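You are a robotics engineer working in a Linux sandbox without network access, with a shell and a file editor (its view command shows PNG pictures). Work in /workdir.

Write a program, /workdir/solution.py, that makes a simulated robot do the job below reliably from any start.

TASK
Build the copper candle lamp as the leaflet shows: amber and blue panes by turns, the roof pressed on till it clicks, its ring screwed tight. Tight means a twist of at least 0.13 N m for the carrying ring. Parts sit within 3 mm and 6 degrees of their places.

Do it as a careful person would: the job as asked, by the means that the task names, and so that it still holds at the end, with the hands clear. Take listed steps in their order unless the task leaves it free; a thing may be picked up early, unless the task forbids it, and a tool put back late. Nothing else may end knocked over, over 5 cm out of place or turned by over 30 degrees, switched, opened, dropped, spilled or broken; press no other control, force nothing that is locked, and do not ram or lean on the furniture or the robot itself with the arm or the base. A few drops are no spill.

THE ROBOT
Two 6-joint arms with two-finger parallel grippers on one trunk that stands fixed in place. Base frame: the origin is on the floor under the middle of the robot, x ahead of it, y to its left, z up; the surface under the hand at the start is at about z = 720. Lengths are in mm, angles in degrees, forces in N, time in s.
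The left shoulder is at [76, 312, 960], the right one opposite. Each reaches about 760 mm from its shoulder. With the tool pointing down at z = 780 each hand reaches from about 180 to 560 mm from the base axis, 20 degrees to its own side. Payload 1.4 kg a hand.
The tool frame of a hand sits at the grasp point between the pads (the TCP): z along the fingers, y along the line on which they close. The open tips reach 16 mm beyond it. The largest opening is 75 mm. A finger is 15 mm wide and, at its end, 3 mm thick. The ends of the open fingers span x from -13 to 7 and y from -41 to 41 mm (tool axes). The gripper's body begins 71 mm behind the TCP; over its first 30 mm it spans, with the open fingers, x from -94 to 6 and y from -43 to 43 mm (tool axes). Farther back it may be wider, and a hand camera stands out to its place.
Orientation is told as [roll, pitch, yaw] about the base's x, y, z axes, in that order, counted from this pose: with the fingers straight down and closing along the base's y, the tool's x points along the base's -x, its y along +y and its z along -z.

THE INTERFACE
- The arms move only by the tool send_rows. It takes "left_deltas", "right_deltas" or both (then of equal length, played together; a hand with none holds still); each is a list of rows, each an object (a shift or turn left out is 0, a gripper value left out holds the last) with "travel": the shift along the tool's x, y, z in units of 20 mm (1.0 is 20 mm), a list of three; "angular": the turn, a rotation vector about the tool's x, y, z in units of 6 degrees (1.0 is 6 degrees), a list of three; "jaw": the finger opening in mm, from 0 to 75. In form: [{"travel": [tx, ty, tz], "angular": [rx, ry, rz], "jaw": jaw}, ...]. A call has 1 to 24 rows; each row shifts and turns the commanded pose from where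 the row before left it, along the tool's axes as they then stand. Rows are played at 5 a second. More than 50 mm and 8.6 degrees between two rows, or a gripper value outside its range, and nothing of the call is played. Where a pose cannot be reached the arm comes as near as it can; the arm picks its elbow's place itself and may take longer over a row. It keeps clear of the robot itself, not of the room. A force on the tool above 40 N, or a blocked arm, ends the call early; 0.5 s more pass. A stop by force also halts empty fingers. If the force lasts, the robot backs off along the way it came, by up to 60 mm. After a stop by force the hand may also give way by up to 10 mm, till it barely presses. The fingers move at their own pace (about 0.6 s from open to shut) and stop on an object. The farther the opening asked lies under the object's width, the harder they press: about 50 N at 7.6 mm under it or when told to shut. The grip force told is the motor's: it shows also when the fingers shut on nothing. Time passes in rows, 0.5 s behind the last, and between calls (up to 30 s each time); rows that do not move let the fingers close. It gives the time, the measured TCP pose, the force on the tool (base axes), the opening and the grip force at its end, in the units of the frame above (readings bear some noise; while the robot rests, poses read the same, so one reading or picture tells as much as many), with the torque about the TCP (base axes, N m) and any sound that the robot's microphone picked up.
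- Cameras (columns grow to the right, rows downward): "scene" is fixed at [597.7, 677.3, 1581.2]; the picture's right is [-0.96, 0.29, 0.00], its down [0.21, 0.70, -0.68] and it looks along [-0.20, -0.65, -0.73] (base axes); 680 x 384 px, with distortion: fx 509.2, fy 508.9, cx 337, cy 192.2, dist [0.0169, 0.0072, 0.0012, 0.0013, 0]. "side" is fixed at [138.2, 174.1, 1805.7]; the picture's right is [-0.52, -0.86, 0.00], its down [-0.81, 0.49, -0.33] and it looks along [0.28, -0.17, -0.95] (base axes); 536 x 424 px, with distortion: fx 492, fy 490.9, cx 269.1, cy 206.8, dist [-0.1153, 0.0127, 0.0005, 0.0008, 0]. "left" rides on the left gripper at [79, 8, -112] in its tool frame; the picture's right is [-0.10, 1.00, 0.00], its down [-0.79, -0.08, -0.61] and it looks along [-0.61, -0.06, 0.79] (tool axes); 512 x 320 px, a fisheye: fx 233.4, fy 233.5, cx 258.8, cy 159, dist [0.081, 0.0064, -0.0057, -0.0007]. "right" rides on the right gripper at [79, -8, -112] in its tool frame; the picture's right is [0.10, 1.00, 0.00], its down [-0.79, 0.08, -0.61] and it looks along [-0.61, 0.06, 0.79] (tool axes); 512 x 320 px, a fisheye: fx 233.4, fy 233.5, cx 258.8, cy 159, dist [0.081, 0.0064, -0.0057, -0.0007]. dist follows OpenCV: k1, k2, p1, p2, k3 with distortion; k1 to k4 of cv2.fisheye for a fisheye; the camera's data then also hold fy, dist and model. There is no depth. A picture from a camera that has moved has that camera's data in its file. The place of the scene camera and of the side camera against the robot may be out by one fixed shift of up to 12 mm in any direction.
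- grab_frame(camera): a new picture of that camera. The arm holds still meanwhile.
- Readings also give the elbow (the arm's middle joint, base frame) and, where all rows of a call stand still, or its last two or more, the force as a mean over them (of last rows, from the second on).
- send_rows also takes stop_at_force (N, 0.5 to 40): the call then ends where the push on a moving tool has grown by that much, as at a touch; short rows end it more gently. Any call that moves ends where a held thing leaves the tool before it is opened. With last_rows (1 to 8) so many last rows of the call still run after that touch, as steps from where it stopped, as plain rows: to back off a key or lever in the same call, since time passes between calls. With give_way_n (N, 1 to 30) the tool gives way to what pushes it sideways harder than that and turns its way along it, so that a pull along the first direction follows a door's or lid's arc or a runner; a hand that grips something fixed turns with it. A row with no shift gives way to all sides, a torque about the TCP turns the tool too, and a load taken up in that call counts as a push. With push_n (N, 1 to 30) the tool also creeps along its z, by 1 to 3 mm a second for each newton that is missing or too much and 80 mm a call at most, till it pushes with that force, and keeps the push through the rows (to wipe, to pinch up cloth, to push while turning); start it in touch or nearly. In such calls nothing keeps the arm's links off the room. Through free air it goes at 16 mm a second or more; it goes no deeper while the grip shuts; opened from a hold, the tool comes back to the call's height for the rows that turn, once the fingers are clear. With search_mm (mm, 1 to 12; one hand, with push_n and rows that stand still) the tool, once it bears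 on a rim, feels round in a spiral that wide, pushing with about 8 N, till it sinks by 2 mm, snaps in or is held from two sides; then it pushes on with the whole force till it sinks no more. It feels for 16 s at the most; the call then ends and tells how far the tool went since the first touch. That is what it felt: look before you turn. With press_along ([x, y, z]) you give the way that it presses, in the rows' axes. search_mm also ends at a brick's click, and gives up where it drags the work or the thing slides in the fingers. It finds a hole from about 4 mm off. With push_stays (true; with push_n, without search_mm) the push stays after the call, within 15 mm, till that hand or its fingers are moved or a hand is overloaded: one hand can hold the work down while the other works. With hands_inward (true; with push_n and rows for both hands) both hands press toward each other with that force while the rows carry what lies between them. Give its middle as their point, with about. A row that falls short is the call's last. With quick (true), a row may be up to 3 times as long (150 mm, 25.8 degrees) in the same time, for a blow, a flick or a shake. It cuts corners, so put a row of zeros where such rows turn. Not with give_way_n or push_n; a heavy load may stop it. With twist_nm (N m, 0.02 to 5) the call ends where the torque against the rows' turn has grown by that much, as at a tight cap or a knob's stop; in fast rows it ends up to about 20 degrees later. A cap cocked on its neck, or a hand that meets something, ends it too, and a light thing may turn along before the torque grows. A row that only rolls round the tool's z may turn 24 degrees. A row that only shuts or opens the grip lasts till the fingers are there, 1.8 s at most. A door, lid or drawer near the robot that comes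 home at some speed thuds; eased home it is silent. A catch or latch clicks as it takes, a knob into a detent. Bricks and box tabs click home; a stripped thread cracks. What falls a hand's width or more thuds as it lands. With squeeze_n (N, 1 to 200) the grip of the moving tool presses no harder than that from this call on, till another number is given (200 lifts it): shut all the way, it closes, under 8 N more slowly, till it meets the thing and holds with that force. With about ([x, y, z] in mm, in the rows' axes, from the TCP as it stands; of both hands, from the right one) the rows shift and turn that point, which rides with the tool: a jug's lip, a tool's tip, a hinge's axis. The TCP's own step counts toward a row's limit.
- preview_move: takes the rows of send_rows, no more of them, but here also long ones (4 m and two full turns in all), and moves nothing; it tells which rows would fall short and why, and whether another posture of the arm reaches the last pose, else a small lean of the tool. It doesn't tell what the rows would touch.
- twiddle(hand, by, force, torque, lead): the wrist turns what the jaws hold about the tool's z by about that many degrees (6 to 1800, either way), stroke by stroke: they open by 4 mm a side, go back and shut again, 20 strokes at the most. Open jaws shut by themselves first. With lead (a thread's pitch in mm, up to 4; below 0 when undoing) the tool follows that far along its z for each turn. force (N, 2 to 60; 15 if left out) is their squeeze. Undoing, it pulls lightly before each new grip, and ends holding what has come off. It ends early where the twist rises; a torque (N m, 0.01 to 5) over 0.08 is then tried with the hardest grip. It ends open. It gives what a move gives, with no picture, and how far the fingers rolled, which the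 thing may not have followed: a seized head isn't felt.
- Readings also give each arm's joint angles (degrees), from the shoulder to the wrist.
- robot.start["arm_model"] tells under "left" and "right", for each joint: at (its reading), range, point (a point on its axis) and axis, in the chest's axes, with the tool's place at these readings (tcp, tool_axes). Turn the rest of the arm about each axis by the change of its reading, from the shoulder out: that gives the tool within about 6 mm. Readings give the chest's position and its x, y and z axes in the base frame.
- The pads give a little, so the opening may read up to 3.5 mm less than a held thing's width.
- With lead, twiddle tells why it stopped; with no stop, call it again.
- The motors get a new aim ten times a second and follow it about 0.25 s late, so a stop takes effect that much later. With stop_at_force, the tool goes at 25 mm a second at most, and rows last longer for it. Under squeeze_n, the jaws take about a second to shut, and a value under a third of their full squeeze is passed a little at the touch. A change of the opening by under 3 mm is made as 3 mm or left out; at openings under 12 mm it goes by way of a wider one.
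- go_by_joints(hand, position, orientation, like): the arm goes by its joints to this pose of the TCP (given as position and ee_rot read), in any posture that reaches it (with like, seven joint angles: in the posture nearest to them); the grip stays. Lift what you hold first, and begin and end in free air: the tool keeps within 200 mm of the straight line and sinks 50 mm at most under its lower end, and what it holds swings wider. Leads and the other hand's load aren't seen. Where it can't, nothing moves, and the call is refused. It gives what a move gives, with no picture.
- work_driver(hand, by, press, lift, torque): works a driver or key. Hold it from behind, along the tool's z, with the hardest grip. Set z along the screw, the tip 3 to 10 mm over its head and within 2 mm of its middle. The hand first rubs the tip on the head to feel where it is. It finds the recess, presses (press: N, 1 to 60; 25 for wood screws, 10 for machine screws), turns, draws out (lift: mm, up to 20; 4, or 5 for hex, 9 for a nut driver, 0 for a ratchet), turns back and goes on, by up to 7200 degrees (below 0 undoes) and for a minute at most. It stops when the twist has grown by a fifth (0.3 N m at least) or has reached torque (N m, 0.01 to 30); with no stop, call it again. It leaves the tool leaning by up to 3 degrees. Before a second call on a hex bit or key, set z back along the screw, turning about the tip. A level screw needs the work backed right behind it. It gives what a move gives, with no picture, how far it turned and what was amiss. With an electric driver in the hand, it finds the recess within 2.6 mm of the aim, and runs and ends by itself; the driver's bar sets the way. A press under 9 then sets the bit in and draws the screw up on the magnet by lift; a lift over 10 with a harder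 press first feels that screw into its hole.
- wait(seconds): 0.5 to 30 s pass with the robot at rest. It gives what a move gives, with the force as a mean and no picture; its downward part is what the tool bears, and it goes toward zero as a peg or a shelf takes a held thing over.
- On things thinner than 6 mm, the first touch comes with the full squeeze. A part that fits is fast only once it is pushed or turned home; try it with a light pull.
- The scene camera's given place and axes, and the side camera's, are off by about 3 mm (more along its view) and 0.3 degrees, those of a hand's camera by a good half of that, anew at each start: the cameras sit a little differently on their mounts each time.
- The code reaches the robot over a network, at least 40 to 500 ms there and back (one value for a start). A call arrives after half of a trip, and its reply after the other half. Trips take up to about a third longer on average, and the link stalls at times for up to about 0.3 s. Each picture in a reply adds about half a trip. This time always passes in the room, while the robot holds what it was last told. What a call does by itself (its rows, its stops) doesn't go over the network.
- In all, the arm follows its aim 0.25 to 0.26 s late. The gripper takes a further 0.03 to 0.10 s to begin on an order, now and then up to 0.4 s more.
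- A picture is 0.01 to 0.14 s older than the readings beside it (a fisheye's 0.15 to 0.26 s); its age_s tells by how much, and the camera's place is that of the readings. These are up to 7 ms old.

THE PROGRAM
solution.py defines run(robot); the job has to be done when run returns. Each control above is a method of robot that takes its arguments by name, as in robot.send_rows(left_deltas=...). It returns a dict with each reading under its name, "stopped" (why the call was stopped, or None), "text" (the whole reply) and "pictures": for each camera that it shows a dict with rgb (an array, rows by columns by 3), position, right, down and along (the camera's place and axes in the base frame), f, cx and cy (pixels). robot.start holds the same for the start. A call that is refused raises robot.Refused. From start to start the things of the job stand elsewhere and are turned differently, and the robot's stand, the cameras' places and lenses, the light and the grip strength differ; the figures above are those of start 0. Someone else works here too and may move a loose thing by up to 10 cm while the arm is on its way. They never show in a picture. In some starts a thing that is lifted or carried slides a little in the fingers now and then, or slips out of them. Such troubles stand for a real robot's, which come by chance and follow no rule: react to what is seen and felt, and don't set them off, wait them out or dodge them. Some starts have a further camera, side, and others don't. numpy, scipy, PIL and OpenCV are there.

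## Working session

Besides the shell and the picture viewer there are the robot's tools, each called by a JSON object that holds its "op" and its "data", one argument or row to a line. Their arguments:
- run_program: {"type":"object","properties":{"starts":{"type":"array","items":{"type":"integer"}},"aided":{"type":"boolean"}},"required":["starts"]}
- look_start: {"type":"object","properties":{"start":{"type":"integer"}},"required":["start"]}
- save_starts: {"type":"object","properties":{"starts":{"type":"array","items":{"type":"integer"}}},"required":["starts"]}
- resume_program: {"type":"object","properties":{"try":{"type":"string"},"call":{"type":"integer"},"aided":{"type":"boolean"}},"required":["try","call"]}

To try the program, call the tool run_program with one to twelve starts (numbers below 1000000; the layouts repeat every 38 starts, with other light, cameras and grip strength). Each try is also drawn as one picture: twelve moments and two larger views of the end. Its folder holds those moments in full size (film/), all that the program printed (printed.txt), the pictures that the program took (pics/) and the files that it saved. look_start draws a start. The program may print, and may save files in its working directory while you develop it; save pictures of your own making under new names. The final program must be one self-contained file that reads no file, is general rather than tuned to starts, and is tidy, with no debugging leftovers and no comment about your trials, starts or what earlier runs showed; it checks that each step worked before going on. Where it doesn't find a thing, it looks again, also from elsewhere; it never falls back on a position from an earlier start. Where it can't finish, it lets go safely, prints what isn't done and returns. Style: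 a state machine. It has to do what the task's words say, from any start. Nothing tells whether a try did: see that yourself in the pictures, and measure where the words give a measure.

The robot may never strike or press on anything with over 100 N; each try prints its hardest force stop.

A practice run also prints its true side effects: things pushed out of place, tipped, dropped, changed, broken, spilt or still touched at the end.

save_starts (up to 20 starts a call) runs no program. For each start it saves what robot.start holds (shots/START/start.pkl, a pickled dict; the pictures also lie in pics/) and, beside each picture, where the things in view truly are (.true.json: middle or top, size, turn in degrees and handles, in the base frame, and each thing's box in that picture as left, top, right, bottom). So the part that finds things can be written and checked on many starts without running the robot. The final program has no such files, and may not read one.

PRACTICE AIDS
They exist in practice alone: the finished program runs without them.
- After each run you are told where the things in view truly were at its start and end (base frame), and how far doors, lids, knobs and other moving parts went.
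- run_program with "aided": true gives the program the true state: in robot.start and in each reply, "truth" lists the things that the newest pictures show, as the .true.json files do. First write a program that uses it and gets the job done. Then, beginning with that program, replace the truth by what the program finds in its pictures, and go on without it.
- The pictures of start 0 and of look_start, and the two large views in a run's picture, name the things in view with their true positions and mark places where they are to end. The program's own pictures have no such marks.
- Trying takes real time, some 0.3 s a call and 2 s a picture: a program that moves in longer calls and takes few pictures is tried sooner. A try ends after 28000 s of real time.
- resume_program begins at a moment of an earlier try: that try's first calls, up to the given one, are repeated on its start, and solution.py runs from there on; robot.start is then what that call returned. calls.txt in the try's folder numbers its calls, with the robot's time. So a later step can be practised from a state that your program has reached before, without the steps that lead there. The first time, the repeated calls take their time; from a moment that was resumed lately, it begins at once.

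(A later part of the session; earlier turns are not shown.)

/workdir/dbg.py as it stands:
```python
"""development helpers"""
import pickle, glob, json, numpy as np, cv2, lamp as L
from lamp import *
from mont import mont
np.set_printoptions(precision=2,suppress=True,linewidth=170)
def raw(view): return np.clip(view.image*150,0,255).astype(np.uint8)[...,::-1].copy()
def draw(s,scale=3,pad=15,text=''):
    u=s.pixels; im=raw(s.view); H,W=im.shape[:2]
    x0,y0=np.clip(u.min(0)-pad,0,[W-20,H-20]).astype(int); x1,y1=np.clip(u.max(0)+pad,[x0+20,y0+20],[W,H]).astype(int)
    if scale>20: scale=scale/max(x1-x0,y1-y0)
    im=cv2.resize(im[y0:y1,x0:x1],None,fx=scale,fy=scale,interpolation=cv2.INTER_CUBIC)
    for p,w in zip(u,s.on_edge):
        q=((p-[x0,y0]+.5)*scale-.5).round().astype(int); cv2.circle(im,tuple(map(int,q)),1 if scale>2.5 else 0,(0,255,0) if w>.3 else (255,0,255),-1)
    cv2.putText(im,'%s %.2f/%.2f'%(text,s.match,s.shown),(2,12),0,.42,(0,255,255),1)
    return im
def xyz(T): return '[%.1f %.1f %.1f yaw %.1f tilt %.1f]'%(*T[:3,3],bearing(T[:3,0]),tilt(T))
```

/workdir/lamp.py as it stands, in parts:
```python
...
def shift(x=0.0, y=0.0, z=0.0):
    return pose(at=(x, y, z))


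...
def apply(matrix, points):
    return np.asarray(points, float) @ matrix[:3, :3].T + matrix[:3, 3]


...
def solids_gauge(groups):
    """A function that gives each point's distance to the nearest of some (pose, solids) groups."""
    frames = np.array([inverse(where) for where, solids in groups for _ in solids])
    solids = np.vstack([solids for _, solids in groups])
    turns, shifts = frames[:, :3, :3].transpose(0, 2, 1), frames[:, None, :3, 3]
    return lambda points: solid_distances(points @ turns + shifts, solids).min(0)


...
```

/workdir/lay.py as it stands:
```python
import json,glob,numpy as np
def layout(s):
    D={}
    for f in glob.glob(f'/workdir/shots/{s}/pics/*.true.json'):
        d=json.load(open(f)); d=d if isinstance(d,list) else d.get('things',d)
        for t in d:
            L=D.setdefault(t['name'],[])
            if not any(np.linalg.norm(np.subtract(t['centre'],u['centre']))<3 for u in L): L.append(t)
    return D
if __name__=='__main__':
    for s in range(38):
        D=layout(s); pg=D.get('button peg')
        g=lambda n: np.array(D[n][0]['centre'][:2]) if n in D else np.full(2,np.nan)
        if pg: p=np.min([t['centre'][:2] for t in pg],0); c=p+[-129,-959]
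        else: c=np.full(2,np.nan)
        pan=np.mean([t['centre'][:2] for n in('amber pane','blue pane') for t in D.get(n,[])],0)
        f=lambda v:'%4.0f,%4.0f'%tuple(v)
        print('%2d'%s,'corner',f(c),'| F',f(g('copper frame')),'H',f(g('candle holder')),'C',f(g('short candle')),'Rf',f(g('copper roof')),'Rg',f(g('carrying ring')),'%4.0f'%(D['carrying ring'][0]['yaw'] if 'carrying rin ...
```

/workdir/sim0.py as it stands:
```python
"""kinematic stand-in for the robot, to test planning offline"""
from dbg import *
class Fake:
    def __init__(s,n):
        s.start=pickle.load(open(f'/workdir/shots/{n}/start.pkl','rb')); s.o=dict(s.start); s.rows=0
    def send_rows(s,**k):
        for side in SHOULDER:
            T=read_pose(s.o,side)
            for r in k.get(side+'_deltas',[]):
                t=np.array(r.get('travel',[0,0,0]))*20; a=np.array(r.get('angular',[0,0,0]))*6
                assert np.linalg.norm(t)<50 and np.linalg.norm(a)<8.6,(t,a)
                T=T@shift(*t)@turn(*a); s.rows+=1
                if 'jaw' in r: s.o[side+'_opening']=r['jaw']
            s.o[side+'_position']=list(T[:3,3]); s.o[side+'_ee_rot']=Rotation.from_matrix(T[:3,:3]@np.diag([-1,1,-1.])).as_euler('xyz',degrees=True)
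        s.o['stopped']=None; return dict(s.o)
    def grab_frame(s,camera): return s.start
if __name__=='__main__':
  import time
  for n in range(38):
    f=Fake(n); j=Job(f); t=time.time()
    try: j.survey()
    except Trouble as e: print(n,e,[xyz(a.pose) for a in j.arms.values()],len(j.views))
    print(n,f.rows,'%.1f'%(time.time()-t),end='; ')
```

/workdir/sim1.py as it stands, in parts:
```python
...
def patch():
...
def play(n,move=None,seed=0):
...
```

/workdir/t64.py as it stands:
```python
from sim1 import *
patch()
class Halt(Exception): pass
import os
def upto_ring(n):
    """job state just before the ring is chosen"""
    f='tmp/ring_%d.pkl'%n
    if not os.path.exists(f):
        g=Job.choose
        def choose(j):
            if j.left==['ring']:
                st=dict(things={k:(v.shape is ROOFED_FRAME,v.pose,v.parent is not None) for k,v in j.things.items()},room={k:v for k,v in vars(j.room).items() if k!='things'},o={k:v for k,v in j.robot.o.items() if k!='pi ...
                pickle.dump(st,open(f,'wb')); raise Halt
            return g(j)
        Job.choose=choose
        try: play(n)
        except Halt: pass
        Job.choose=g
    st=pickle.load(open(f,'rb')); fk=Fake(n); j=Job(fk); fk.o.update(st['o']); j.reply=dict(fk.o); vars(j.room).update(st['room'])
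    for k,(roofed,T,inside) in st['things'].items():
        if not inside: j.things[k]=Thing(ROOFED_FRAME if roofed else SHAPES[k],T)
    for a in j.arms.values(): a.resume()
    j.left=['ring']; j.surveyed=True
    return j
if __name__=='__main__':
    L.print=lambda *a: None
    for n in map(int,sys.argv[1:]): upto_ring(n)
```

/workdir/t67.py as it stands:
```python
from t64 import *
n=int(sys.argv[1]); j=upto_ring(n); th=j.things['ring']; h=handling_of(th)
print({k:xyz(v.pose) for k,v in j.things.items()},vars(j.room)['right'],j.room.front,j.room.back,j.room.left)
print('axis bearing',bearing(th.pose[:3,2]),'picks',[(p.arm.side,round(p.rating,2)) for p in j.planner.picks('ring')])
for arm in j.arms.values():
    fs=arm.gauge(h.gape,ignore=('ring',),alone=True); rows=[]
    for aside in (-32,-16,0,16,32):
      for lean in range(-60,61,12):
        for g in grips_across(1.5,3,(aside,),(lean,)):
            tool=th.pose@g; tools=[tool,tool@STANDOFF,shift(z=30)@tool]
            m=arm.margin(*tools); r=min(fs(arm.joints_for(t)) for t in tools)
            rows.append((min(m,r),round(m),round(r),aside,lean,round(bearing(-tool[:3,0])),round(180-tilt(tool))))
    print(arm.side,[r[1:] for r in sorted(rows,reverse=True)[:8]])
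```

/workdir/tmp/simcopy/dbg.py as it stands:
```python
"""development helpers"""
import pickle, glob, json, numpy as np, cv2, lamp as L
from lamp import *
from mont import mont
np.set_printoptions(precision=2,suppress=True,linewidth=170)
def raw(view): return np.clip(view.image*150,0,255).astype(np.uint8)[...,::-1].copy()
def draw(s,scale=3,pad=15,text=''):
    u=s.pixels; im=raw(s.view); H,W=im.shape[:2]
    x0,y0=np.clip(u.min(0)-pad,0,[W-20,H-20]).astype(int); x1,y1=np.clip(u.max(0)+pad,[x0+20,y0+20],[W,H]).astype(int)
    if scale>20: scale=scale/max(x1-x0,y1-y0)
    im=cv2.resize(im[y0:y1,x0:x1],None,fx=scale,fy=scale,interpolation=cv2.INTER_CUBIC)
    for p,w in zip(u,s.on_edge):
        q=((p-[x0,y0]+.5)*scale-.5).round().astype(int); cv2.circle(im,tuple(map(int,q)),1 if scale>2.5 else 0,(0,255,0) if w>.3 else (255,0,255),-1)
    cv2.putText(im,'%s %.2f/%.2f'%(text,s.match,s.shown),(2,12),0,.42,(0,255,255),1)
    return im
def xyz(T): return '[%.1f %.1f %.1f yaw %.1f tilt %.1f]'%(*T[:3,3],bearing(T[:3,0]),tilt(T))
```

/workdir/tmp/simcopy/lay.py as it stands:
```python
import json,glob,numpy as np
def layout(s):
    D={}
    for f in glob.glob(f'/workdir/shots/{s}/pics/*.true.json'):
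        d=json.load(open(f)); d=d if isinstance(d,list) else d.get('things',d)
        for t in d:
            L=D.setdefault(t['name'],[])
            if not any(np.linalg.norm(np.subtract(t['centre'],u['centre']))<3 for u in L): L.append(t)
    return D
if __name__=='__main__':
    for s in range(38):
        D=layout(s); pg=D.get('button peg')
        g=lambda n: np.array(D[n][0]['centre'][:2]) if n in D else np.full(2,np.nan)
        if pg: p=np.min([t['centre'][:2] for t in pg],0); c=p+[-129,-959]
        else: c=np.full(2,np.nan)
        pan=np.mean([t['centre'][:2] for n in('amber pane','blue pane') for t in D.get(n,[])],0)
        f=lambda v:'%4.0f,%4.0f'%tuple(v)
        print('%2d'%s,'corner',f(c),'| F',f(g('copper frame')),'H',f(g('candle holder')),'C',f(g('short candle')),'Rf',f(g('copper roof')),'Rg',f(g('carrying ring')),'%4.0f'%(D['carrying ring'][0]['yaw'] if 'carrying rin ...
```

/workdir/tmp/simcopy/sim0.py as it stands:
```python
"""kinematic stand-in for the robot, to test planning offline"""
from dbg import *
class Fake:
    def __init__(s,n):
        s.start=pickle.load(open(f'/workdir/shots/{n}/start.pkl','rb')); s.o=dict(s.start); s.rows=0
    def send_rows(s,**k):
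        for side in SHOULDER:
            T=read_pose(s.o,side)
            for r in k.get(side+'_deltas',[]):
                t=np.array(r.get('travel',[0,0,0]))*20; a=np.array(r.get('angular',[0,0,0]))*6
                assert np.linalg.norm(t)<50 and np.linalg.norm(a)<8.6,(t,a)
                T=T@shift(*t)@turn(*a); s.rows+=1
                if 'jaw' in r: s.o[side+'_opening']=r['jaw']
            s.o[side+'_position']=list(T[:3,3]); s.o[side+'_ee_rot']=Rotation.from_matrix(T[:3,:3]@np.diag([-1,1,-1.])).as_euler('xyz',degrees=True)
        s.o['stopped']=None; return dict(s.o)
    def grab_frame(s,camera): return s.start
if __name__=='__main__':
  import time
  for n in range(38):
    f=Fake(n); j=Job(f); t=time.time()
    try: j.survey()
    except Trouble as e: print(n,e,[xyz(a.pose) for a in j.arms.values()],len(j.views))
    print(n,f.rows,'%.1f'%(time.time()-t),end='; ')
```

```bash
cd /workdir && cat > sim2.py <<'EOF'
"""sim1 with one thing displaced, either at the start or just before it is fetched"""
from sim1 import *
patch()
def displace(j,rng,name):
    th=j.things[name]; r=np.ptp(th.shape.hull,axis=0)[:2].max()/2
    ign=[k for k,t in j.things.items() if th in (t,t.parent)]
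    d=solids_gauge([(t.pose,t.shape.solids) for k,t in j.things.items() if k not in ign])
    for _ in range(300):
        a=rng.uniform(0,2*np.pi); m=rng.uniform(50,100)*np.array([np.cos(a),np.sin(a),0]); T=shift(*m)@th.pose
        pts=apply(T,th.shape.hull); pts[:,2]=TABLE+8; c=apply(T,th.shape.centre)
        if d(pts).min()>12 and d(c[None]*[1,1,0]+[0,0,TABLE+8])[0]>12 and pts[:,0].min()>j.room.front+5 and pts[:,0].max()<j.room.back and pts[:,1].min()>j.room.right+15 and c[1]<350:
            th.pose=T; L.print('moved',name,c[:2].round()); return
seed=int(sys.argv[1]); g=Job.choose
for n in map(int,sys.argv[2:]):
    rng=np.random.default_rng(seed*100+n); name=rng.choice(['frame','holder','candle','ring','roof','rack','ring','holder']); done=[]
    def choose(j):
        if not done and j.left and (name=='frame' or j.left[0]==name or name=='rack' and 'pane' in j.left[0]): done.append(1); displace(j,rng,name)
        return g(j)
    Job.choose=choose
    play(n)
EOF
(timeout 570 python3 sim2.py 1 $(seq 0 2 37) > tmp/s1.txt 2>&1 & timeout 570 python3 sim2.py 1 $(seq 1 2 37) > tmp/s2.txt 2>&1; wait); cat tmp/s1.txt tmp/s2.txt | sort -n | sed -E 's/ [ab][123]([LR])0\.[0-9]+/\1/g; s/!The lamp is built.//; s/ strokes 12 rows [0-9]+//; s/ !press[LR][0-9]+//' | cut -c1-260
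```

```text
0  hrR0.49 ceL1.00 SLIDE:feR0.40LLLLLL rfR1.00 !moved ring [ 407. -423.] MOVE:rgR0.20 rgR0.62*  28s
1  hrR0.49 !moved candle [446. 164.] ceL1.00LLLLLL rfR1.00 rgR0.45*  15s
2  hrL0.49 ceL1.00 SLIDE:feR0.40LLLLLL rfR0.98 !moved ring [ 352. -260.] !Setback: no hand can put the ring in !Setback: no hand can put the ring in !Setback: no hand can put the ring in !Setback: no hand can put the ring in !Setback: no hand can put the ring 
3  hrR0.48 ceR0.99 SLIDE:feR0.40LLLLLL !moved roof [ 495. -207.] rfR1.00 rgR0.63*  20s
4  hrL0.49 ceL0.99 !moved rack [377. 243.]LLLLLL rfR1.00 MOVE:rgR0.22 rgR0.63*  22s
5  hrR0.49 !moved candle [344. 220.] ceL0.72 SLIDE:feR0.40LLLLRL rfR0.99 rgR0.66*  21s
6  hrL0.49 ceL0.92LLLLLL !moved roof [ 378. -124.] rfL0.99 MOVE:rgR0.21 rgR0.67*  19s
7  !moved frame [580.  79.] SLIDE:feR0.49 hrR0.49 ceR1.00 SLIDE:feR0.40LLLLLL rfR1.00 rgR0.53*  19s
8  !moved frame [509. -11.] hrR0.49 ceL1.00 SLIDE:feR0.40LLLLLL rfR1.00 rgR0.38*  15s
9  hrR0.44 ceL1.00 SLIDE:feR0.40LLLLLL !moved roof [ 536. -110.] rfR1.00 rgR0.09*  36s
10  hrR0.49 ceL1.00LLLLLL !moved roof [ 427. -327.] rfR0.99 rgR0.63*  16s
11  hrR0.46 ceR0.99 SLIDE:feR0.39LLLLLL rfR1.00 !moved ring [ 464. -173.] rgR0.61*  18s
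12  !moved holder [242. 328.] hrL0.31 MOVE:ceL0.20 ceL0.99LLLLLL rfR1.00 MOVE:rgR0.18 rgR0.59*  40s
13  hrR0.42 !moved candle [354. 100.] ceL0.91LLLLLL rfR1.00 rgR0.67*  17s
14  !moved holder [ 580. -106.] hrR0.49 ceR0.99 SLIDE:feL0.40LLLLLL rfR0.99 rgR0.66*  19s
15  hrL0.49 ceL0.99 !moved rack [505. 193.] SLIDE:feR0.40LLLLLL rfR1.00 rgR0.54*  18s
16  !moved holder [618. -44.] MOVE:hrR0.30 hrR0.49 ceR1.00LLLLLL rfR1.00 rgR0.15*  26s
17  !moved holder [614.  21.] MOVE:hrL0.31 hrL0.45 ceL1.00 SLIDE:feR0.40LLLLLL rfR1.00 rgR0.66*  22s
18  hrL0.49 ceL1.00 SLIDE:feR0.40LLLLLL rfR0.99 !moved ring [ 410. -274.] MOVE:rgR0.18 rgR0.65*  26s
19  SLIDE:feL0.49 hrL0.49 ceL1.00LLLLLL rfR1.00 !moved ring [ 474. -233.] rgR0.67*  18s
20  hrL0.40 !moved candle [362. -87.] ceL0.95 SLIDE:feR0.40LLLLLL rfR1.00 MOVE:rgR0.11 rgR0.67*  30s
21  hrR0.45 !moved candle [374. 145.] ceR0.99 SLIDE:feR0.40LLLLLL rfR1.00 rgR0.60*  18s
22  hrR0.49 ceR1.00 SLIDE:feL0.40LLLLLL rfR1.00 !moved ring [ 348. -177.] rgR0.66*  18s
23  !moved frame [ 455. -115.] SLIDE:feL0.49 hrR0.49 ceL1.00 SLIDE:feR0.40LLLLLL rfR0.99 rgR0.66*  22s
24  !moved holder [ 427. -322.] hrR0.49 ceL1.00 SLIDE:feR0.40LLLLLL rfR1.00 rgR0.65* !Setback: the left arm can't reach along its line  strokes 13 rows 1964 19s
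25  MOVE:hrR0.48 hrL0.49 ceL0.97 SLIDE:feL0.40LLLLLL rfR0.99 !moved ring [ 321. -172.] rgR0.63*  23s
26  hrL0.49 !moved candle [370.  99.] ceL0.99 SLIDE:feR0.40LLLLLL rfR1.00 rgR0.63*  20s
27  hrL0.37 ceL1.00 SLIDE:feR0.40LLLLLL !moved roof [ 483. -138.] rfR1.00 rgR0.56*  19s
28  hrR0.48 ceL1.00 !moved rack [477. 233.]LLLLLL rfR0.72 rgR0.44*  17s
29  hrR0.49 ceL1.00 SLIDE:feL0.40LLLLLL !moved roof [ 511. -164.] rfR1.00 rgR0.60*  20s
30  hrL0.30 ceL0.83 !moved rack [526. 270.] SLIDE:feL0.40LLLLLL rfR0.95 rgR0.67*  19s
31  hrR0.49 ceR0.38 SLIDE:feR0.40LLLLLL rfR1.00 !moved ring [ 390. -333.] rgR0.84  16s
32  hrR0.49 ceL0.99 SLIDE:feR0.34LLLLLL rfR0.98 !moved ring [ 338. -105.] rgR0.65*  28s
33  hrR0.49 ceL1.00 SLIDE:feR0.40LLLLLL !moved roof [ 534. -194.] rfR1.00 rgR0.61*  21s
34  SLIDE:feL0.39 hrR0.39 ceL1.00LLLLLL rfR0.93 !moved ring [393. -88.] rgR0.66*  26s
35  hrL0.49 ceR1.00 SLIDE:feL0.40LLLLLL rfR1.00 !moved ring [ 335. -189.] rgR0.64*  22s
36  !moved holder [307. -17.] hrR0.45 ceR1.00 SLIDE:feL0.40LLLLLL rfR1.00 rgR0.67*  21s
37  hrL0.49 ceL0.99 SLIDE:feL0.40LLLLLL rfR1.00 !moved ring [324. -37.] rgR0.54*  22s
```

```bash
cd /workdir && rm -f tmp/ring_2.pkl && sed 's/^print({k/th.pose=shift(*(np.array([352,-260])-th.centre[:2]))@th.pose\nprint({k/' t67.py > t67b.py && python3 t67b.py 2 | cut -c1-260; python3 - <<'EOF'
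import sys; sys.path.insert(0,'/workdir')
from lay import layout
import numpy as np
print([(n,int(np.min([t['centre'][:2] for t in layout(n)['button peg']],0)[1]-959)) for n in range(38) if 'button peg' in layout(n)])
EOF
```

```text
{'frame': '[383.0 64.0 720.0 yaw -66.2 tilt 0.0]', 'ring': '[330.2 -250.3 733.0 yaw 66.0 tilt 102.5]', 'rack': '[538.3 264.3 720.0 yaw 172.0 tilt 0.0]'} -305.0 311.0 643.6108198716063 438.24823624357134
axis bearing -24.000000000000004 picks []
left [(35, 0, 0, 60, -24, 48), (37, -3, -16, 48, -10, 38), (50, -3, -16, 60, -4, 49), (-6, -6, -32, -36, 175, 37), (14, -6, -32, 24, -11, 32), (40, -7, -32, 36, -5, 37), (54, -8, -32, 48, 3, 44), (56, -8, -32, 60, 11, 53)]
right [(9, 0, 0, 60, -24, 48), (50, -1, -16, 24, -17, 19), (39, -2, -16, 36, -14, 28), (30, -3, -16, 48, -10, 38), (22, -3, -16, 60, -4, 49), (39, -4, -16, 12, -21, 16), (24, -5, -32, 12, -18, 31), (12, -6, -32, 0, -24, 34)]
[(0, -519), (1, -469), (2, -369), (3, -469), (4, -519), (5, -519), (6, -369), (7, -419), (8, -469), (9, -419), (10, -469), (11, -519), (12, -419), (13, -319), (14, -419), (15, -469), (16, -419), (17, -419), (18, -469), (19, -419), (20, -469), (21, -519), (22, -469), (23, -519), (24, -519), (25, -369), (26, -469), (27, -419), (28, -419), (29, -469), (30, -419), (31, -519), (32, -469), (33, -469), (34, -469), (35, -519), (36, -469), (37, -419)]
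```

```bash
cd /workdir && ls && wc -l src/*.py lamp.py && cat dev_full.py && cat build.sh
```

```text
__pycache__
build.sh
cases.py
dbg.py
dev.py
dev_full.py
fitshape.py
fn.sh
lamp.py
lay.py
lg.sh
log.txt
mont.py
pic.py
pics
proxy.py
replay.py
runs
shots
sim0.py
sim1.py
sim2.py
solution.py
src
start0
t1.py
t10.py
t11.py
t12.py
t13.py
t2.py
t20.py
t21.py
t22.py
t23.py
t24.py
t25.py
t26.py
t27.py
t28.py
t3.py
t30.py
t31.py
t32.py
t4.py
t40.py
t41.py
t42.py
t43.py
t44.py
t45.py
t46.py
t47.py
t48.py
t49.py
t5.py
t50.py
t51.py
t52.py
t53.py
t6.py
t60.py
t61.py
t62.py
t63.py
t64.py
t65.py
t66.py
t67.py
t67b.py
t68.py
t7.py
t8.py
t9.py
tiles.py
tmp
vcat.py
vis.py
   245 src/a_geometry.py
   208 src/b_shapes.py
   237 src/c_vision.py
   362 src/d_motion.py
   273 src/e_scout.py
   311 src/f_plan.py
   329 src/g_work.py
   152 src/h_job.py
  2117 lamp.py
  4234 total
import sys; sys.path.insert(0,'/workdir')
from proxy import *
def run(robot): guarded(robot,lambda p: Job(p).run())
#!/bin/bash
cd /workdir; cat src/[a-z]_*.py > lamp.py
```

```bash
cd /workdir && ./build.sh && cp dev_full.py solution.py && cp lamp.py tmp/lamp_038.py && cat proxy.py && cat lg.sh fn.sh && cat src/h_job.py
```

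```text
from dbg import *
import traceback, builtins, os, functools, time
LOG=None; P=None; TILES=[]
def log(*a):
    global LOG
    if LOG is None: LOG=open('log.txt','w')
    builtins.print('[%d]'%(P.n if P else 0),*a,file=LOG,flush=True)
L.print=log
class Proxy:
    """counts calls, keeps replies"""
    def __init__(s,robot,first=0):
        global P; P=s
        s.r=robot; s.start=robot.start; s.Refused=robot.Refused; s.n=first; s.log=[('start',{},robot.start)]; s.truth={}
        s.note(robot.start)
    def note(s,o):
        new={}
        for t in o.get('truth') or []: new.setdefault(t['name'],[]).append(t)
        s.truth.update(new)
    def __getattr__(s,name):
        if name.startswith('__'): raise AttributeError(name)
        f=getattr(s.r,name)
        def call(**k):
            o=f(**k); s.n+=1; s.log.append((name,k,o)); s.note(o)
            if o.get('stopped'): log('  STOP',o['stopped'][:170])
            snd=[l for l in o['text'].split('\n') if 'sound' in l.lower() or 'microphone' in l.lower() or 'heard' in l.lower()]
            if snd: log('  SOUND',snd)
            return o
        return call
    def save(s): pickle.dump(s.log,open('log.pkl','wb')); pickle.dump(TILES,open('tiles.pkl','wb'))
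class Pk(pickle.Pickler):
    def persistent_id(s,o):
        if isinstance(o,Shape):
            for k,v in {**SHAPES,'roofed':ROOFED_FRAME}.items():
                if v is o: return k
        if isinstance(o,Proxy): return 'robot'
class Up(pickle.Unpickler):
    def persistent_load(s,k): return P if k=='robot' else {**SHAPES,'roofed':ROOFED_FRAME}[k]
def snapshot(job,tag,extra=None):
    rep=job.reply; job.reply={k:v for k,v in rep.items() if k!='pictures'}
    try: Pk(open('snap_%s.pkl'%tag,'wb')).dump((job,P.n,extra))
    except Exception as e: log('no snapshot',e)
    job.reply=rep
def restore(path):
    job,n,extra=Up(open(path,'rb')).load()
    if P: P.n=n; open('first.txt','w').write(str(n))
    return job,extra
NAMES={'frame':'copper frame','roof':'copper roof','holder':'candle holder','candle':'short candle','ring':'carrying ring'}
def true(name):
    t=P.truth.get(NAMES.get(name,name))
    return '%s y%s t%s'%(t[0]['centre'],t[0]['yaw'],t[0]['tilt']) if t else ''
def after(cls,name,f):
    if not hasattr(cls,name): return
    g=getattr(cls,name)
    @functools.wraps(g)
    def w(*a,**k):
        r=g(*a,**k); f(r,*a,**k); return r
    setattr(cls,name,w)
LAST=[None]
after(Sighting,'__init__',lambda r,s,*a,**k: LAST.__setitem__(0,s))
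def keep(s,text):
    if s is not None and hasattr(s,'pixels'): TILES.append((P.n,text,cv2.imencode('.png',draw(s,330,text='%d %s'%(P.n,text)))[1]))
def sighted(name):
    g=getattr(Scout,name)
    def w(sc,view,what,*a,**k):
        nm=what if isinstance(what,str) else 'held '+what.held_name
        s=None
        try: s=g(sc,view,what,*a,**k); return s
        finally:
            s=s or LAST[0]; keep(s,nm)
            log('  see',nm,'%.2f/%.2f'%(s.match,s.shown),xyz(s.pose) if isinstance(what,str) else ('grip',apply(inverse(what.pose)@s.pose,s.shape.centre).round(1),'tilt %.1f'%tilt(s.pose)),true(what) if isinstance(what,str) else '')
    setattr(Scout,name,w)
sighted('sight'); sighted('sight_held')
after(Scout,'candidates',lambda r,s,v,name,*a: log('cand',name,len(v),[(round(float(x),2),round(float(b.match),2),*map(int,b.pose[:2,3]),int(tilt(b.pose))) for x,b in r[:3]]))
after(Arm,'jaws',lambda r,a,o,*b,**k: log('  jaws',a.side,round(o),'->',r,'N',a.reading('grasp_force')))
def truerel(name):
    f=P.truth.get('copper frame'); t=P.truth.get(NAMES.get(name,name.rsplit(' ',1)[0]))
    if not f or not t: return ''
    f=f[0]; t=min(t,key=lambda t:np.linalg.norm(np.subtract(t['centre'],f['centre'])[:2])-t['centre'][2]*('pane' in name))
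    return '%s z%s t%s ft%s'%(np.subtract(t['centre'],f['centre'])[:2],t['foot_top_z'][0]-720,t['tilt'],f['tilt'])
def rel(job,arm):
    T=inverse(job.things['frame'].pose)@arm.held.pose; return T
def plantext(p):
    if p.arm is None: return 'none'
    return '%s %s %.2f meet=%s spot=%s'%(p.name,p.arm.side,p.rating,p.meeting is not None,xyz(p.spot) if p.spot is not None else None)
def before(cls,name,f):
    g=getattr(cls,name)
    @functools.wraps(g)
    def w(*a,**k):
        f(*a,**k); return g(*a,**k)
    setattr(cls,name,w)
SNAPS=[True]
def entering(name):
    def f(j):
        log('STATE',name,j.left[:1],plantext(j.plan),'t=%.0f'%j.reply.get('clock',0))
        if SNAPS[0] and P and name in ('choose','put_in','press_roof','screw','recover'): snapshot(j,'%s%d'%(name,P.n),name)
    return f
for nm in 'survey choose slide_frame move_part pick hand_over put_in press_roof screw recover withdraw report'.split(): before(Job,nm,entering(nm))
after(Worker,'turn_ring',lambda r,w,arm,h,angle: log('  stroke',arm.side,angle,'tight',r,'ring',xyz(w.things['ring'].place),'frame',xyz(w.frame.pose),'true',true('ring'),true('frame')))
after(Arm,'twist',lambda r,a,*b,**k: log('  twist',b[1:],'gone %.1f'%r,a.reading('force'),a.reading('ft_torque')))
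after(Arm,'press',lambda r,a,*b,**k: log('  press',b,k,a.reading('force'),a.job.reply.get('heard'),[l for l in a.job.reply['text'].split('\n') if 'felt' in l or 'sank' in l or 'first touch' in l][:1]))
after(Worker,'watch',lambda r,j,arm,*a,**k: log('  rel',xyz(rel(j,arm)),'F',arm.reading('force'),'lag',(arm.pose-arm.aim)[:3,3].round(1),'true',truerel(arm.held_name)))
def guarded(robot,f):
    p=Proxy(robot)
    try: f(p)
    except Exception: log(traceback.format_exc(limit=-4)); builtins.print(traceback.format_exc(limit=-1))
    p.save()
#!/bin/bash
# lg.sh [pattern] : logs of the newest run
cd /workdir/runs; n=$(ls | sort | tail -1 | cut -d_ -f1); for d in ${n}_*; do echo "== $d"; grep -E "${1:-.}" $d/log.txt | cut -c1-${2:-230}; done
r(){ awk -F'[][]' -v a=$2 -v b=$3 '$2>=a && $2<=b' /workdir/runs/$1/log.txt | grep -E "${4:-.}" | cut -c1-${5:-200}; }
# ---------------------------------------------------------------- the job

ORDER = ("holder", "candle", *RACK_SLOTS, "roof", "ring")
MOST_SETBACKS, MOST_MOVES, MOST_STROKES = 6, 3, 40


class Job:
    """The state machine: each state is a method that returns the next one."""

    def __init__(self, robot):
        self.robot, self.reply, self.sounds = robot, robot.start, set()
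        self.calibration, self.room = Calibration(robot.start), Room()
        self.things = self.room.things
        self.arms = {side: Arm(self, side) for side in SHOULDER}
        self.scout, self.planner = Scout(self), Planner(self)
        self.worker = Worker(self)
        self.left, self.plan, self.trouble = list(ORDER), Plan(), None
        self.surveyed = self.snug = self.tight = False
        self.setbacks = self.moves = self.strokes = 0

    def run(self):
        state = self.survey
        while state:
            try:
                state = state()
            except (Trouble, self.robot.Refused) as trouble:
                print("Setback:", trouble)
                self.trouble = trouble
                self.setbacks += 1
                for arm in self.arms.values():
                    arm.mishaps += [] if arm.parked else [arm.aim]
                state = self.report if state == self.withdraw else self.recover if self.setbacks <= MOST_SETBACKS else self.withdraw

    @property
    def holding(self):
        return next((arm for arm in self.arms.values() if arm.held), None)

    def survey(self):
        self.scout.survey()
        self.surveyed = True
        return self.choose

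    def choose(self):
        """Plans the next part, and first makes things handier if that is needed."""
        if not self.left:
            return self.screw
        if self.left[0] == "roof" and self.things["frame"].shape is ROOFED_FRAME:
            return self.press_roof
        self.plan = self.planner.part(self.left)
        if self.plan.rating < HANDY and self.moves < MOST_MOVES:
            plan = self.planner.sliding(self.left)
            plan = best_of([plan, self.planner.moving(self.left)]) if plan.rating < HANDY / 2 else plan
            if plan.rating > 1.5 * self.plan.rating + 0.02:
                self.plan = plan
                return self.slide_frame if plan.name == "frame" else self.move_part
        if self.plan.arm is None:
            raise Trouble(f"no hand can put the {self.left[0]} in")
        return self.pick

    def slide_frame(self):
        self.worker.slide_frame(self.plan.arm, self.plan.grip, self.plan.spot)
        self.moves += 1
        return self.choose

    def move_part(self):
        self.worker.pick(self.plan.arm, self.plan.name, self.plan.grip)
        self.worker.set_down(self.plan.arm, self.plan.spot)
        self.moves += 1
        return self.choose

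    def pick(self):
        self.worker.pick(self.plan.arm, self.plan.name, self.plan.grip)
        return self.hand_over if self.plan.meeting else self.put_in

    def hand_over(self):
        self.worker.hand_over(self.plan.arm, *self.plan.meeting)
        return self.put_in

    def put_in(self):
        arm, worker = self.holding, self.worker
        fit = {HOLDER: worker.fit_inside, CANDLE: worker.fit_inside, ROOF: worker.fit_roof, RING: worker.fit_ring}
        self.sounds.clear()
        fit.get(arm.held.shape, worker.fit_pane)(arm, worker.carry(arm, self.plan.seats))
        return self.press_roof if self.left[0] == "roof" else self.next_part

    def press_roof(self):
        self.plan = self.planner.pressing()
        self.worker.press_roof(self.plan.arm, self.plan.grip)
        return self.next_part

    def next_part(self):
        self.left.remove(self.plan.name)
        self.note_progress()
        return self.choose

    def note_progress(self):
        self.setbacks = self.moves = 0
        for arm in self.arms.values():
            arm.mishaps.clear()

    def screw(self):
        self.strokes += 1
        if self.strokes > MOST_STROKES:
            return self.withdraw
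        arm, handling, grip, angle = self.planner.stroke(self.snug)
        self.worker.grip_ring(arm, handling, grip)
        self.snug, self.tight = self.worker.turn_ring(arm, handling, angle)
        self.note_progress()
        return self.withdraw if self.tight else self.screw

    def recover(self):
        """Gets the hands clear, finds again what has gone astray, and takes the work up where it stands."""
        self.reply = self.robot.wait(seconds=1)
        for arm in self.arms.values():
            arm.check_hold()
        for arm in self.arms.values():
            self.worker.back_off(arm)
        if not self.surveyed:
            return self.survey
        if isinstance(self.trouble, Lost):
            self.room.missing.add(self.trouble.name)
        for name in sorted(self.room.missing):
            self.scout.search(name)
            self.room.missing.remove(name)
        mounted = {name for name, thing in self.things.items() if thing.parent is self.things["frame"]}
        if self.left and self.plan.name in mounted & set(self.left):
            return self.next_part
        self.left = self.left or ([] if "ring" in mounted else ["ring"])
        arm = self.holding
        if arm and (isinstance(self.trouble, Awkward) or self.plan.seats is None):
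            self.scout.search(self.worker.put_aside(arm))
        elif arm:
            self.worker.inspect(arm)
            return self.hand_over if self.plan.meeting and arm is self.plan.arm else self.put_in
        return self.choose

    def withdraw(self):
        """Lets go safely and takes the hands clear."""
        for arm in self.arms.values():
            self.worker.back_off(arm)
            if arm.held:
                self.worker.put_aside(arm)
            arm.park()
        return self.report

    def report(self):
        undone = [f"the {name} is not put in" for name in self.left] + ([] if self.tight else ["the ring is not screwed tight"])
        print("Not done: " + "; ".join(undone) if undone else "The lamp is built.")


def run(robot):
    Job(robot).run()
```

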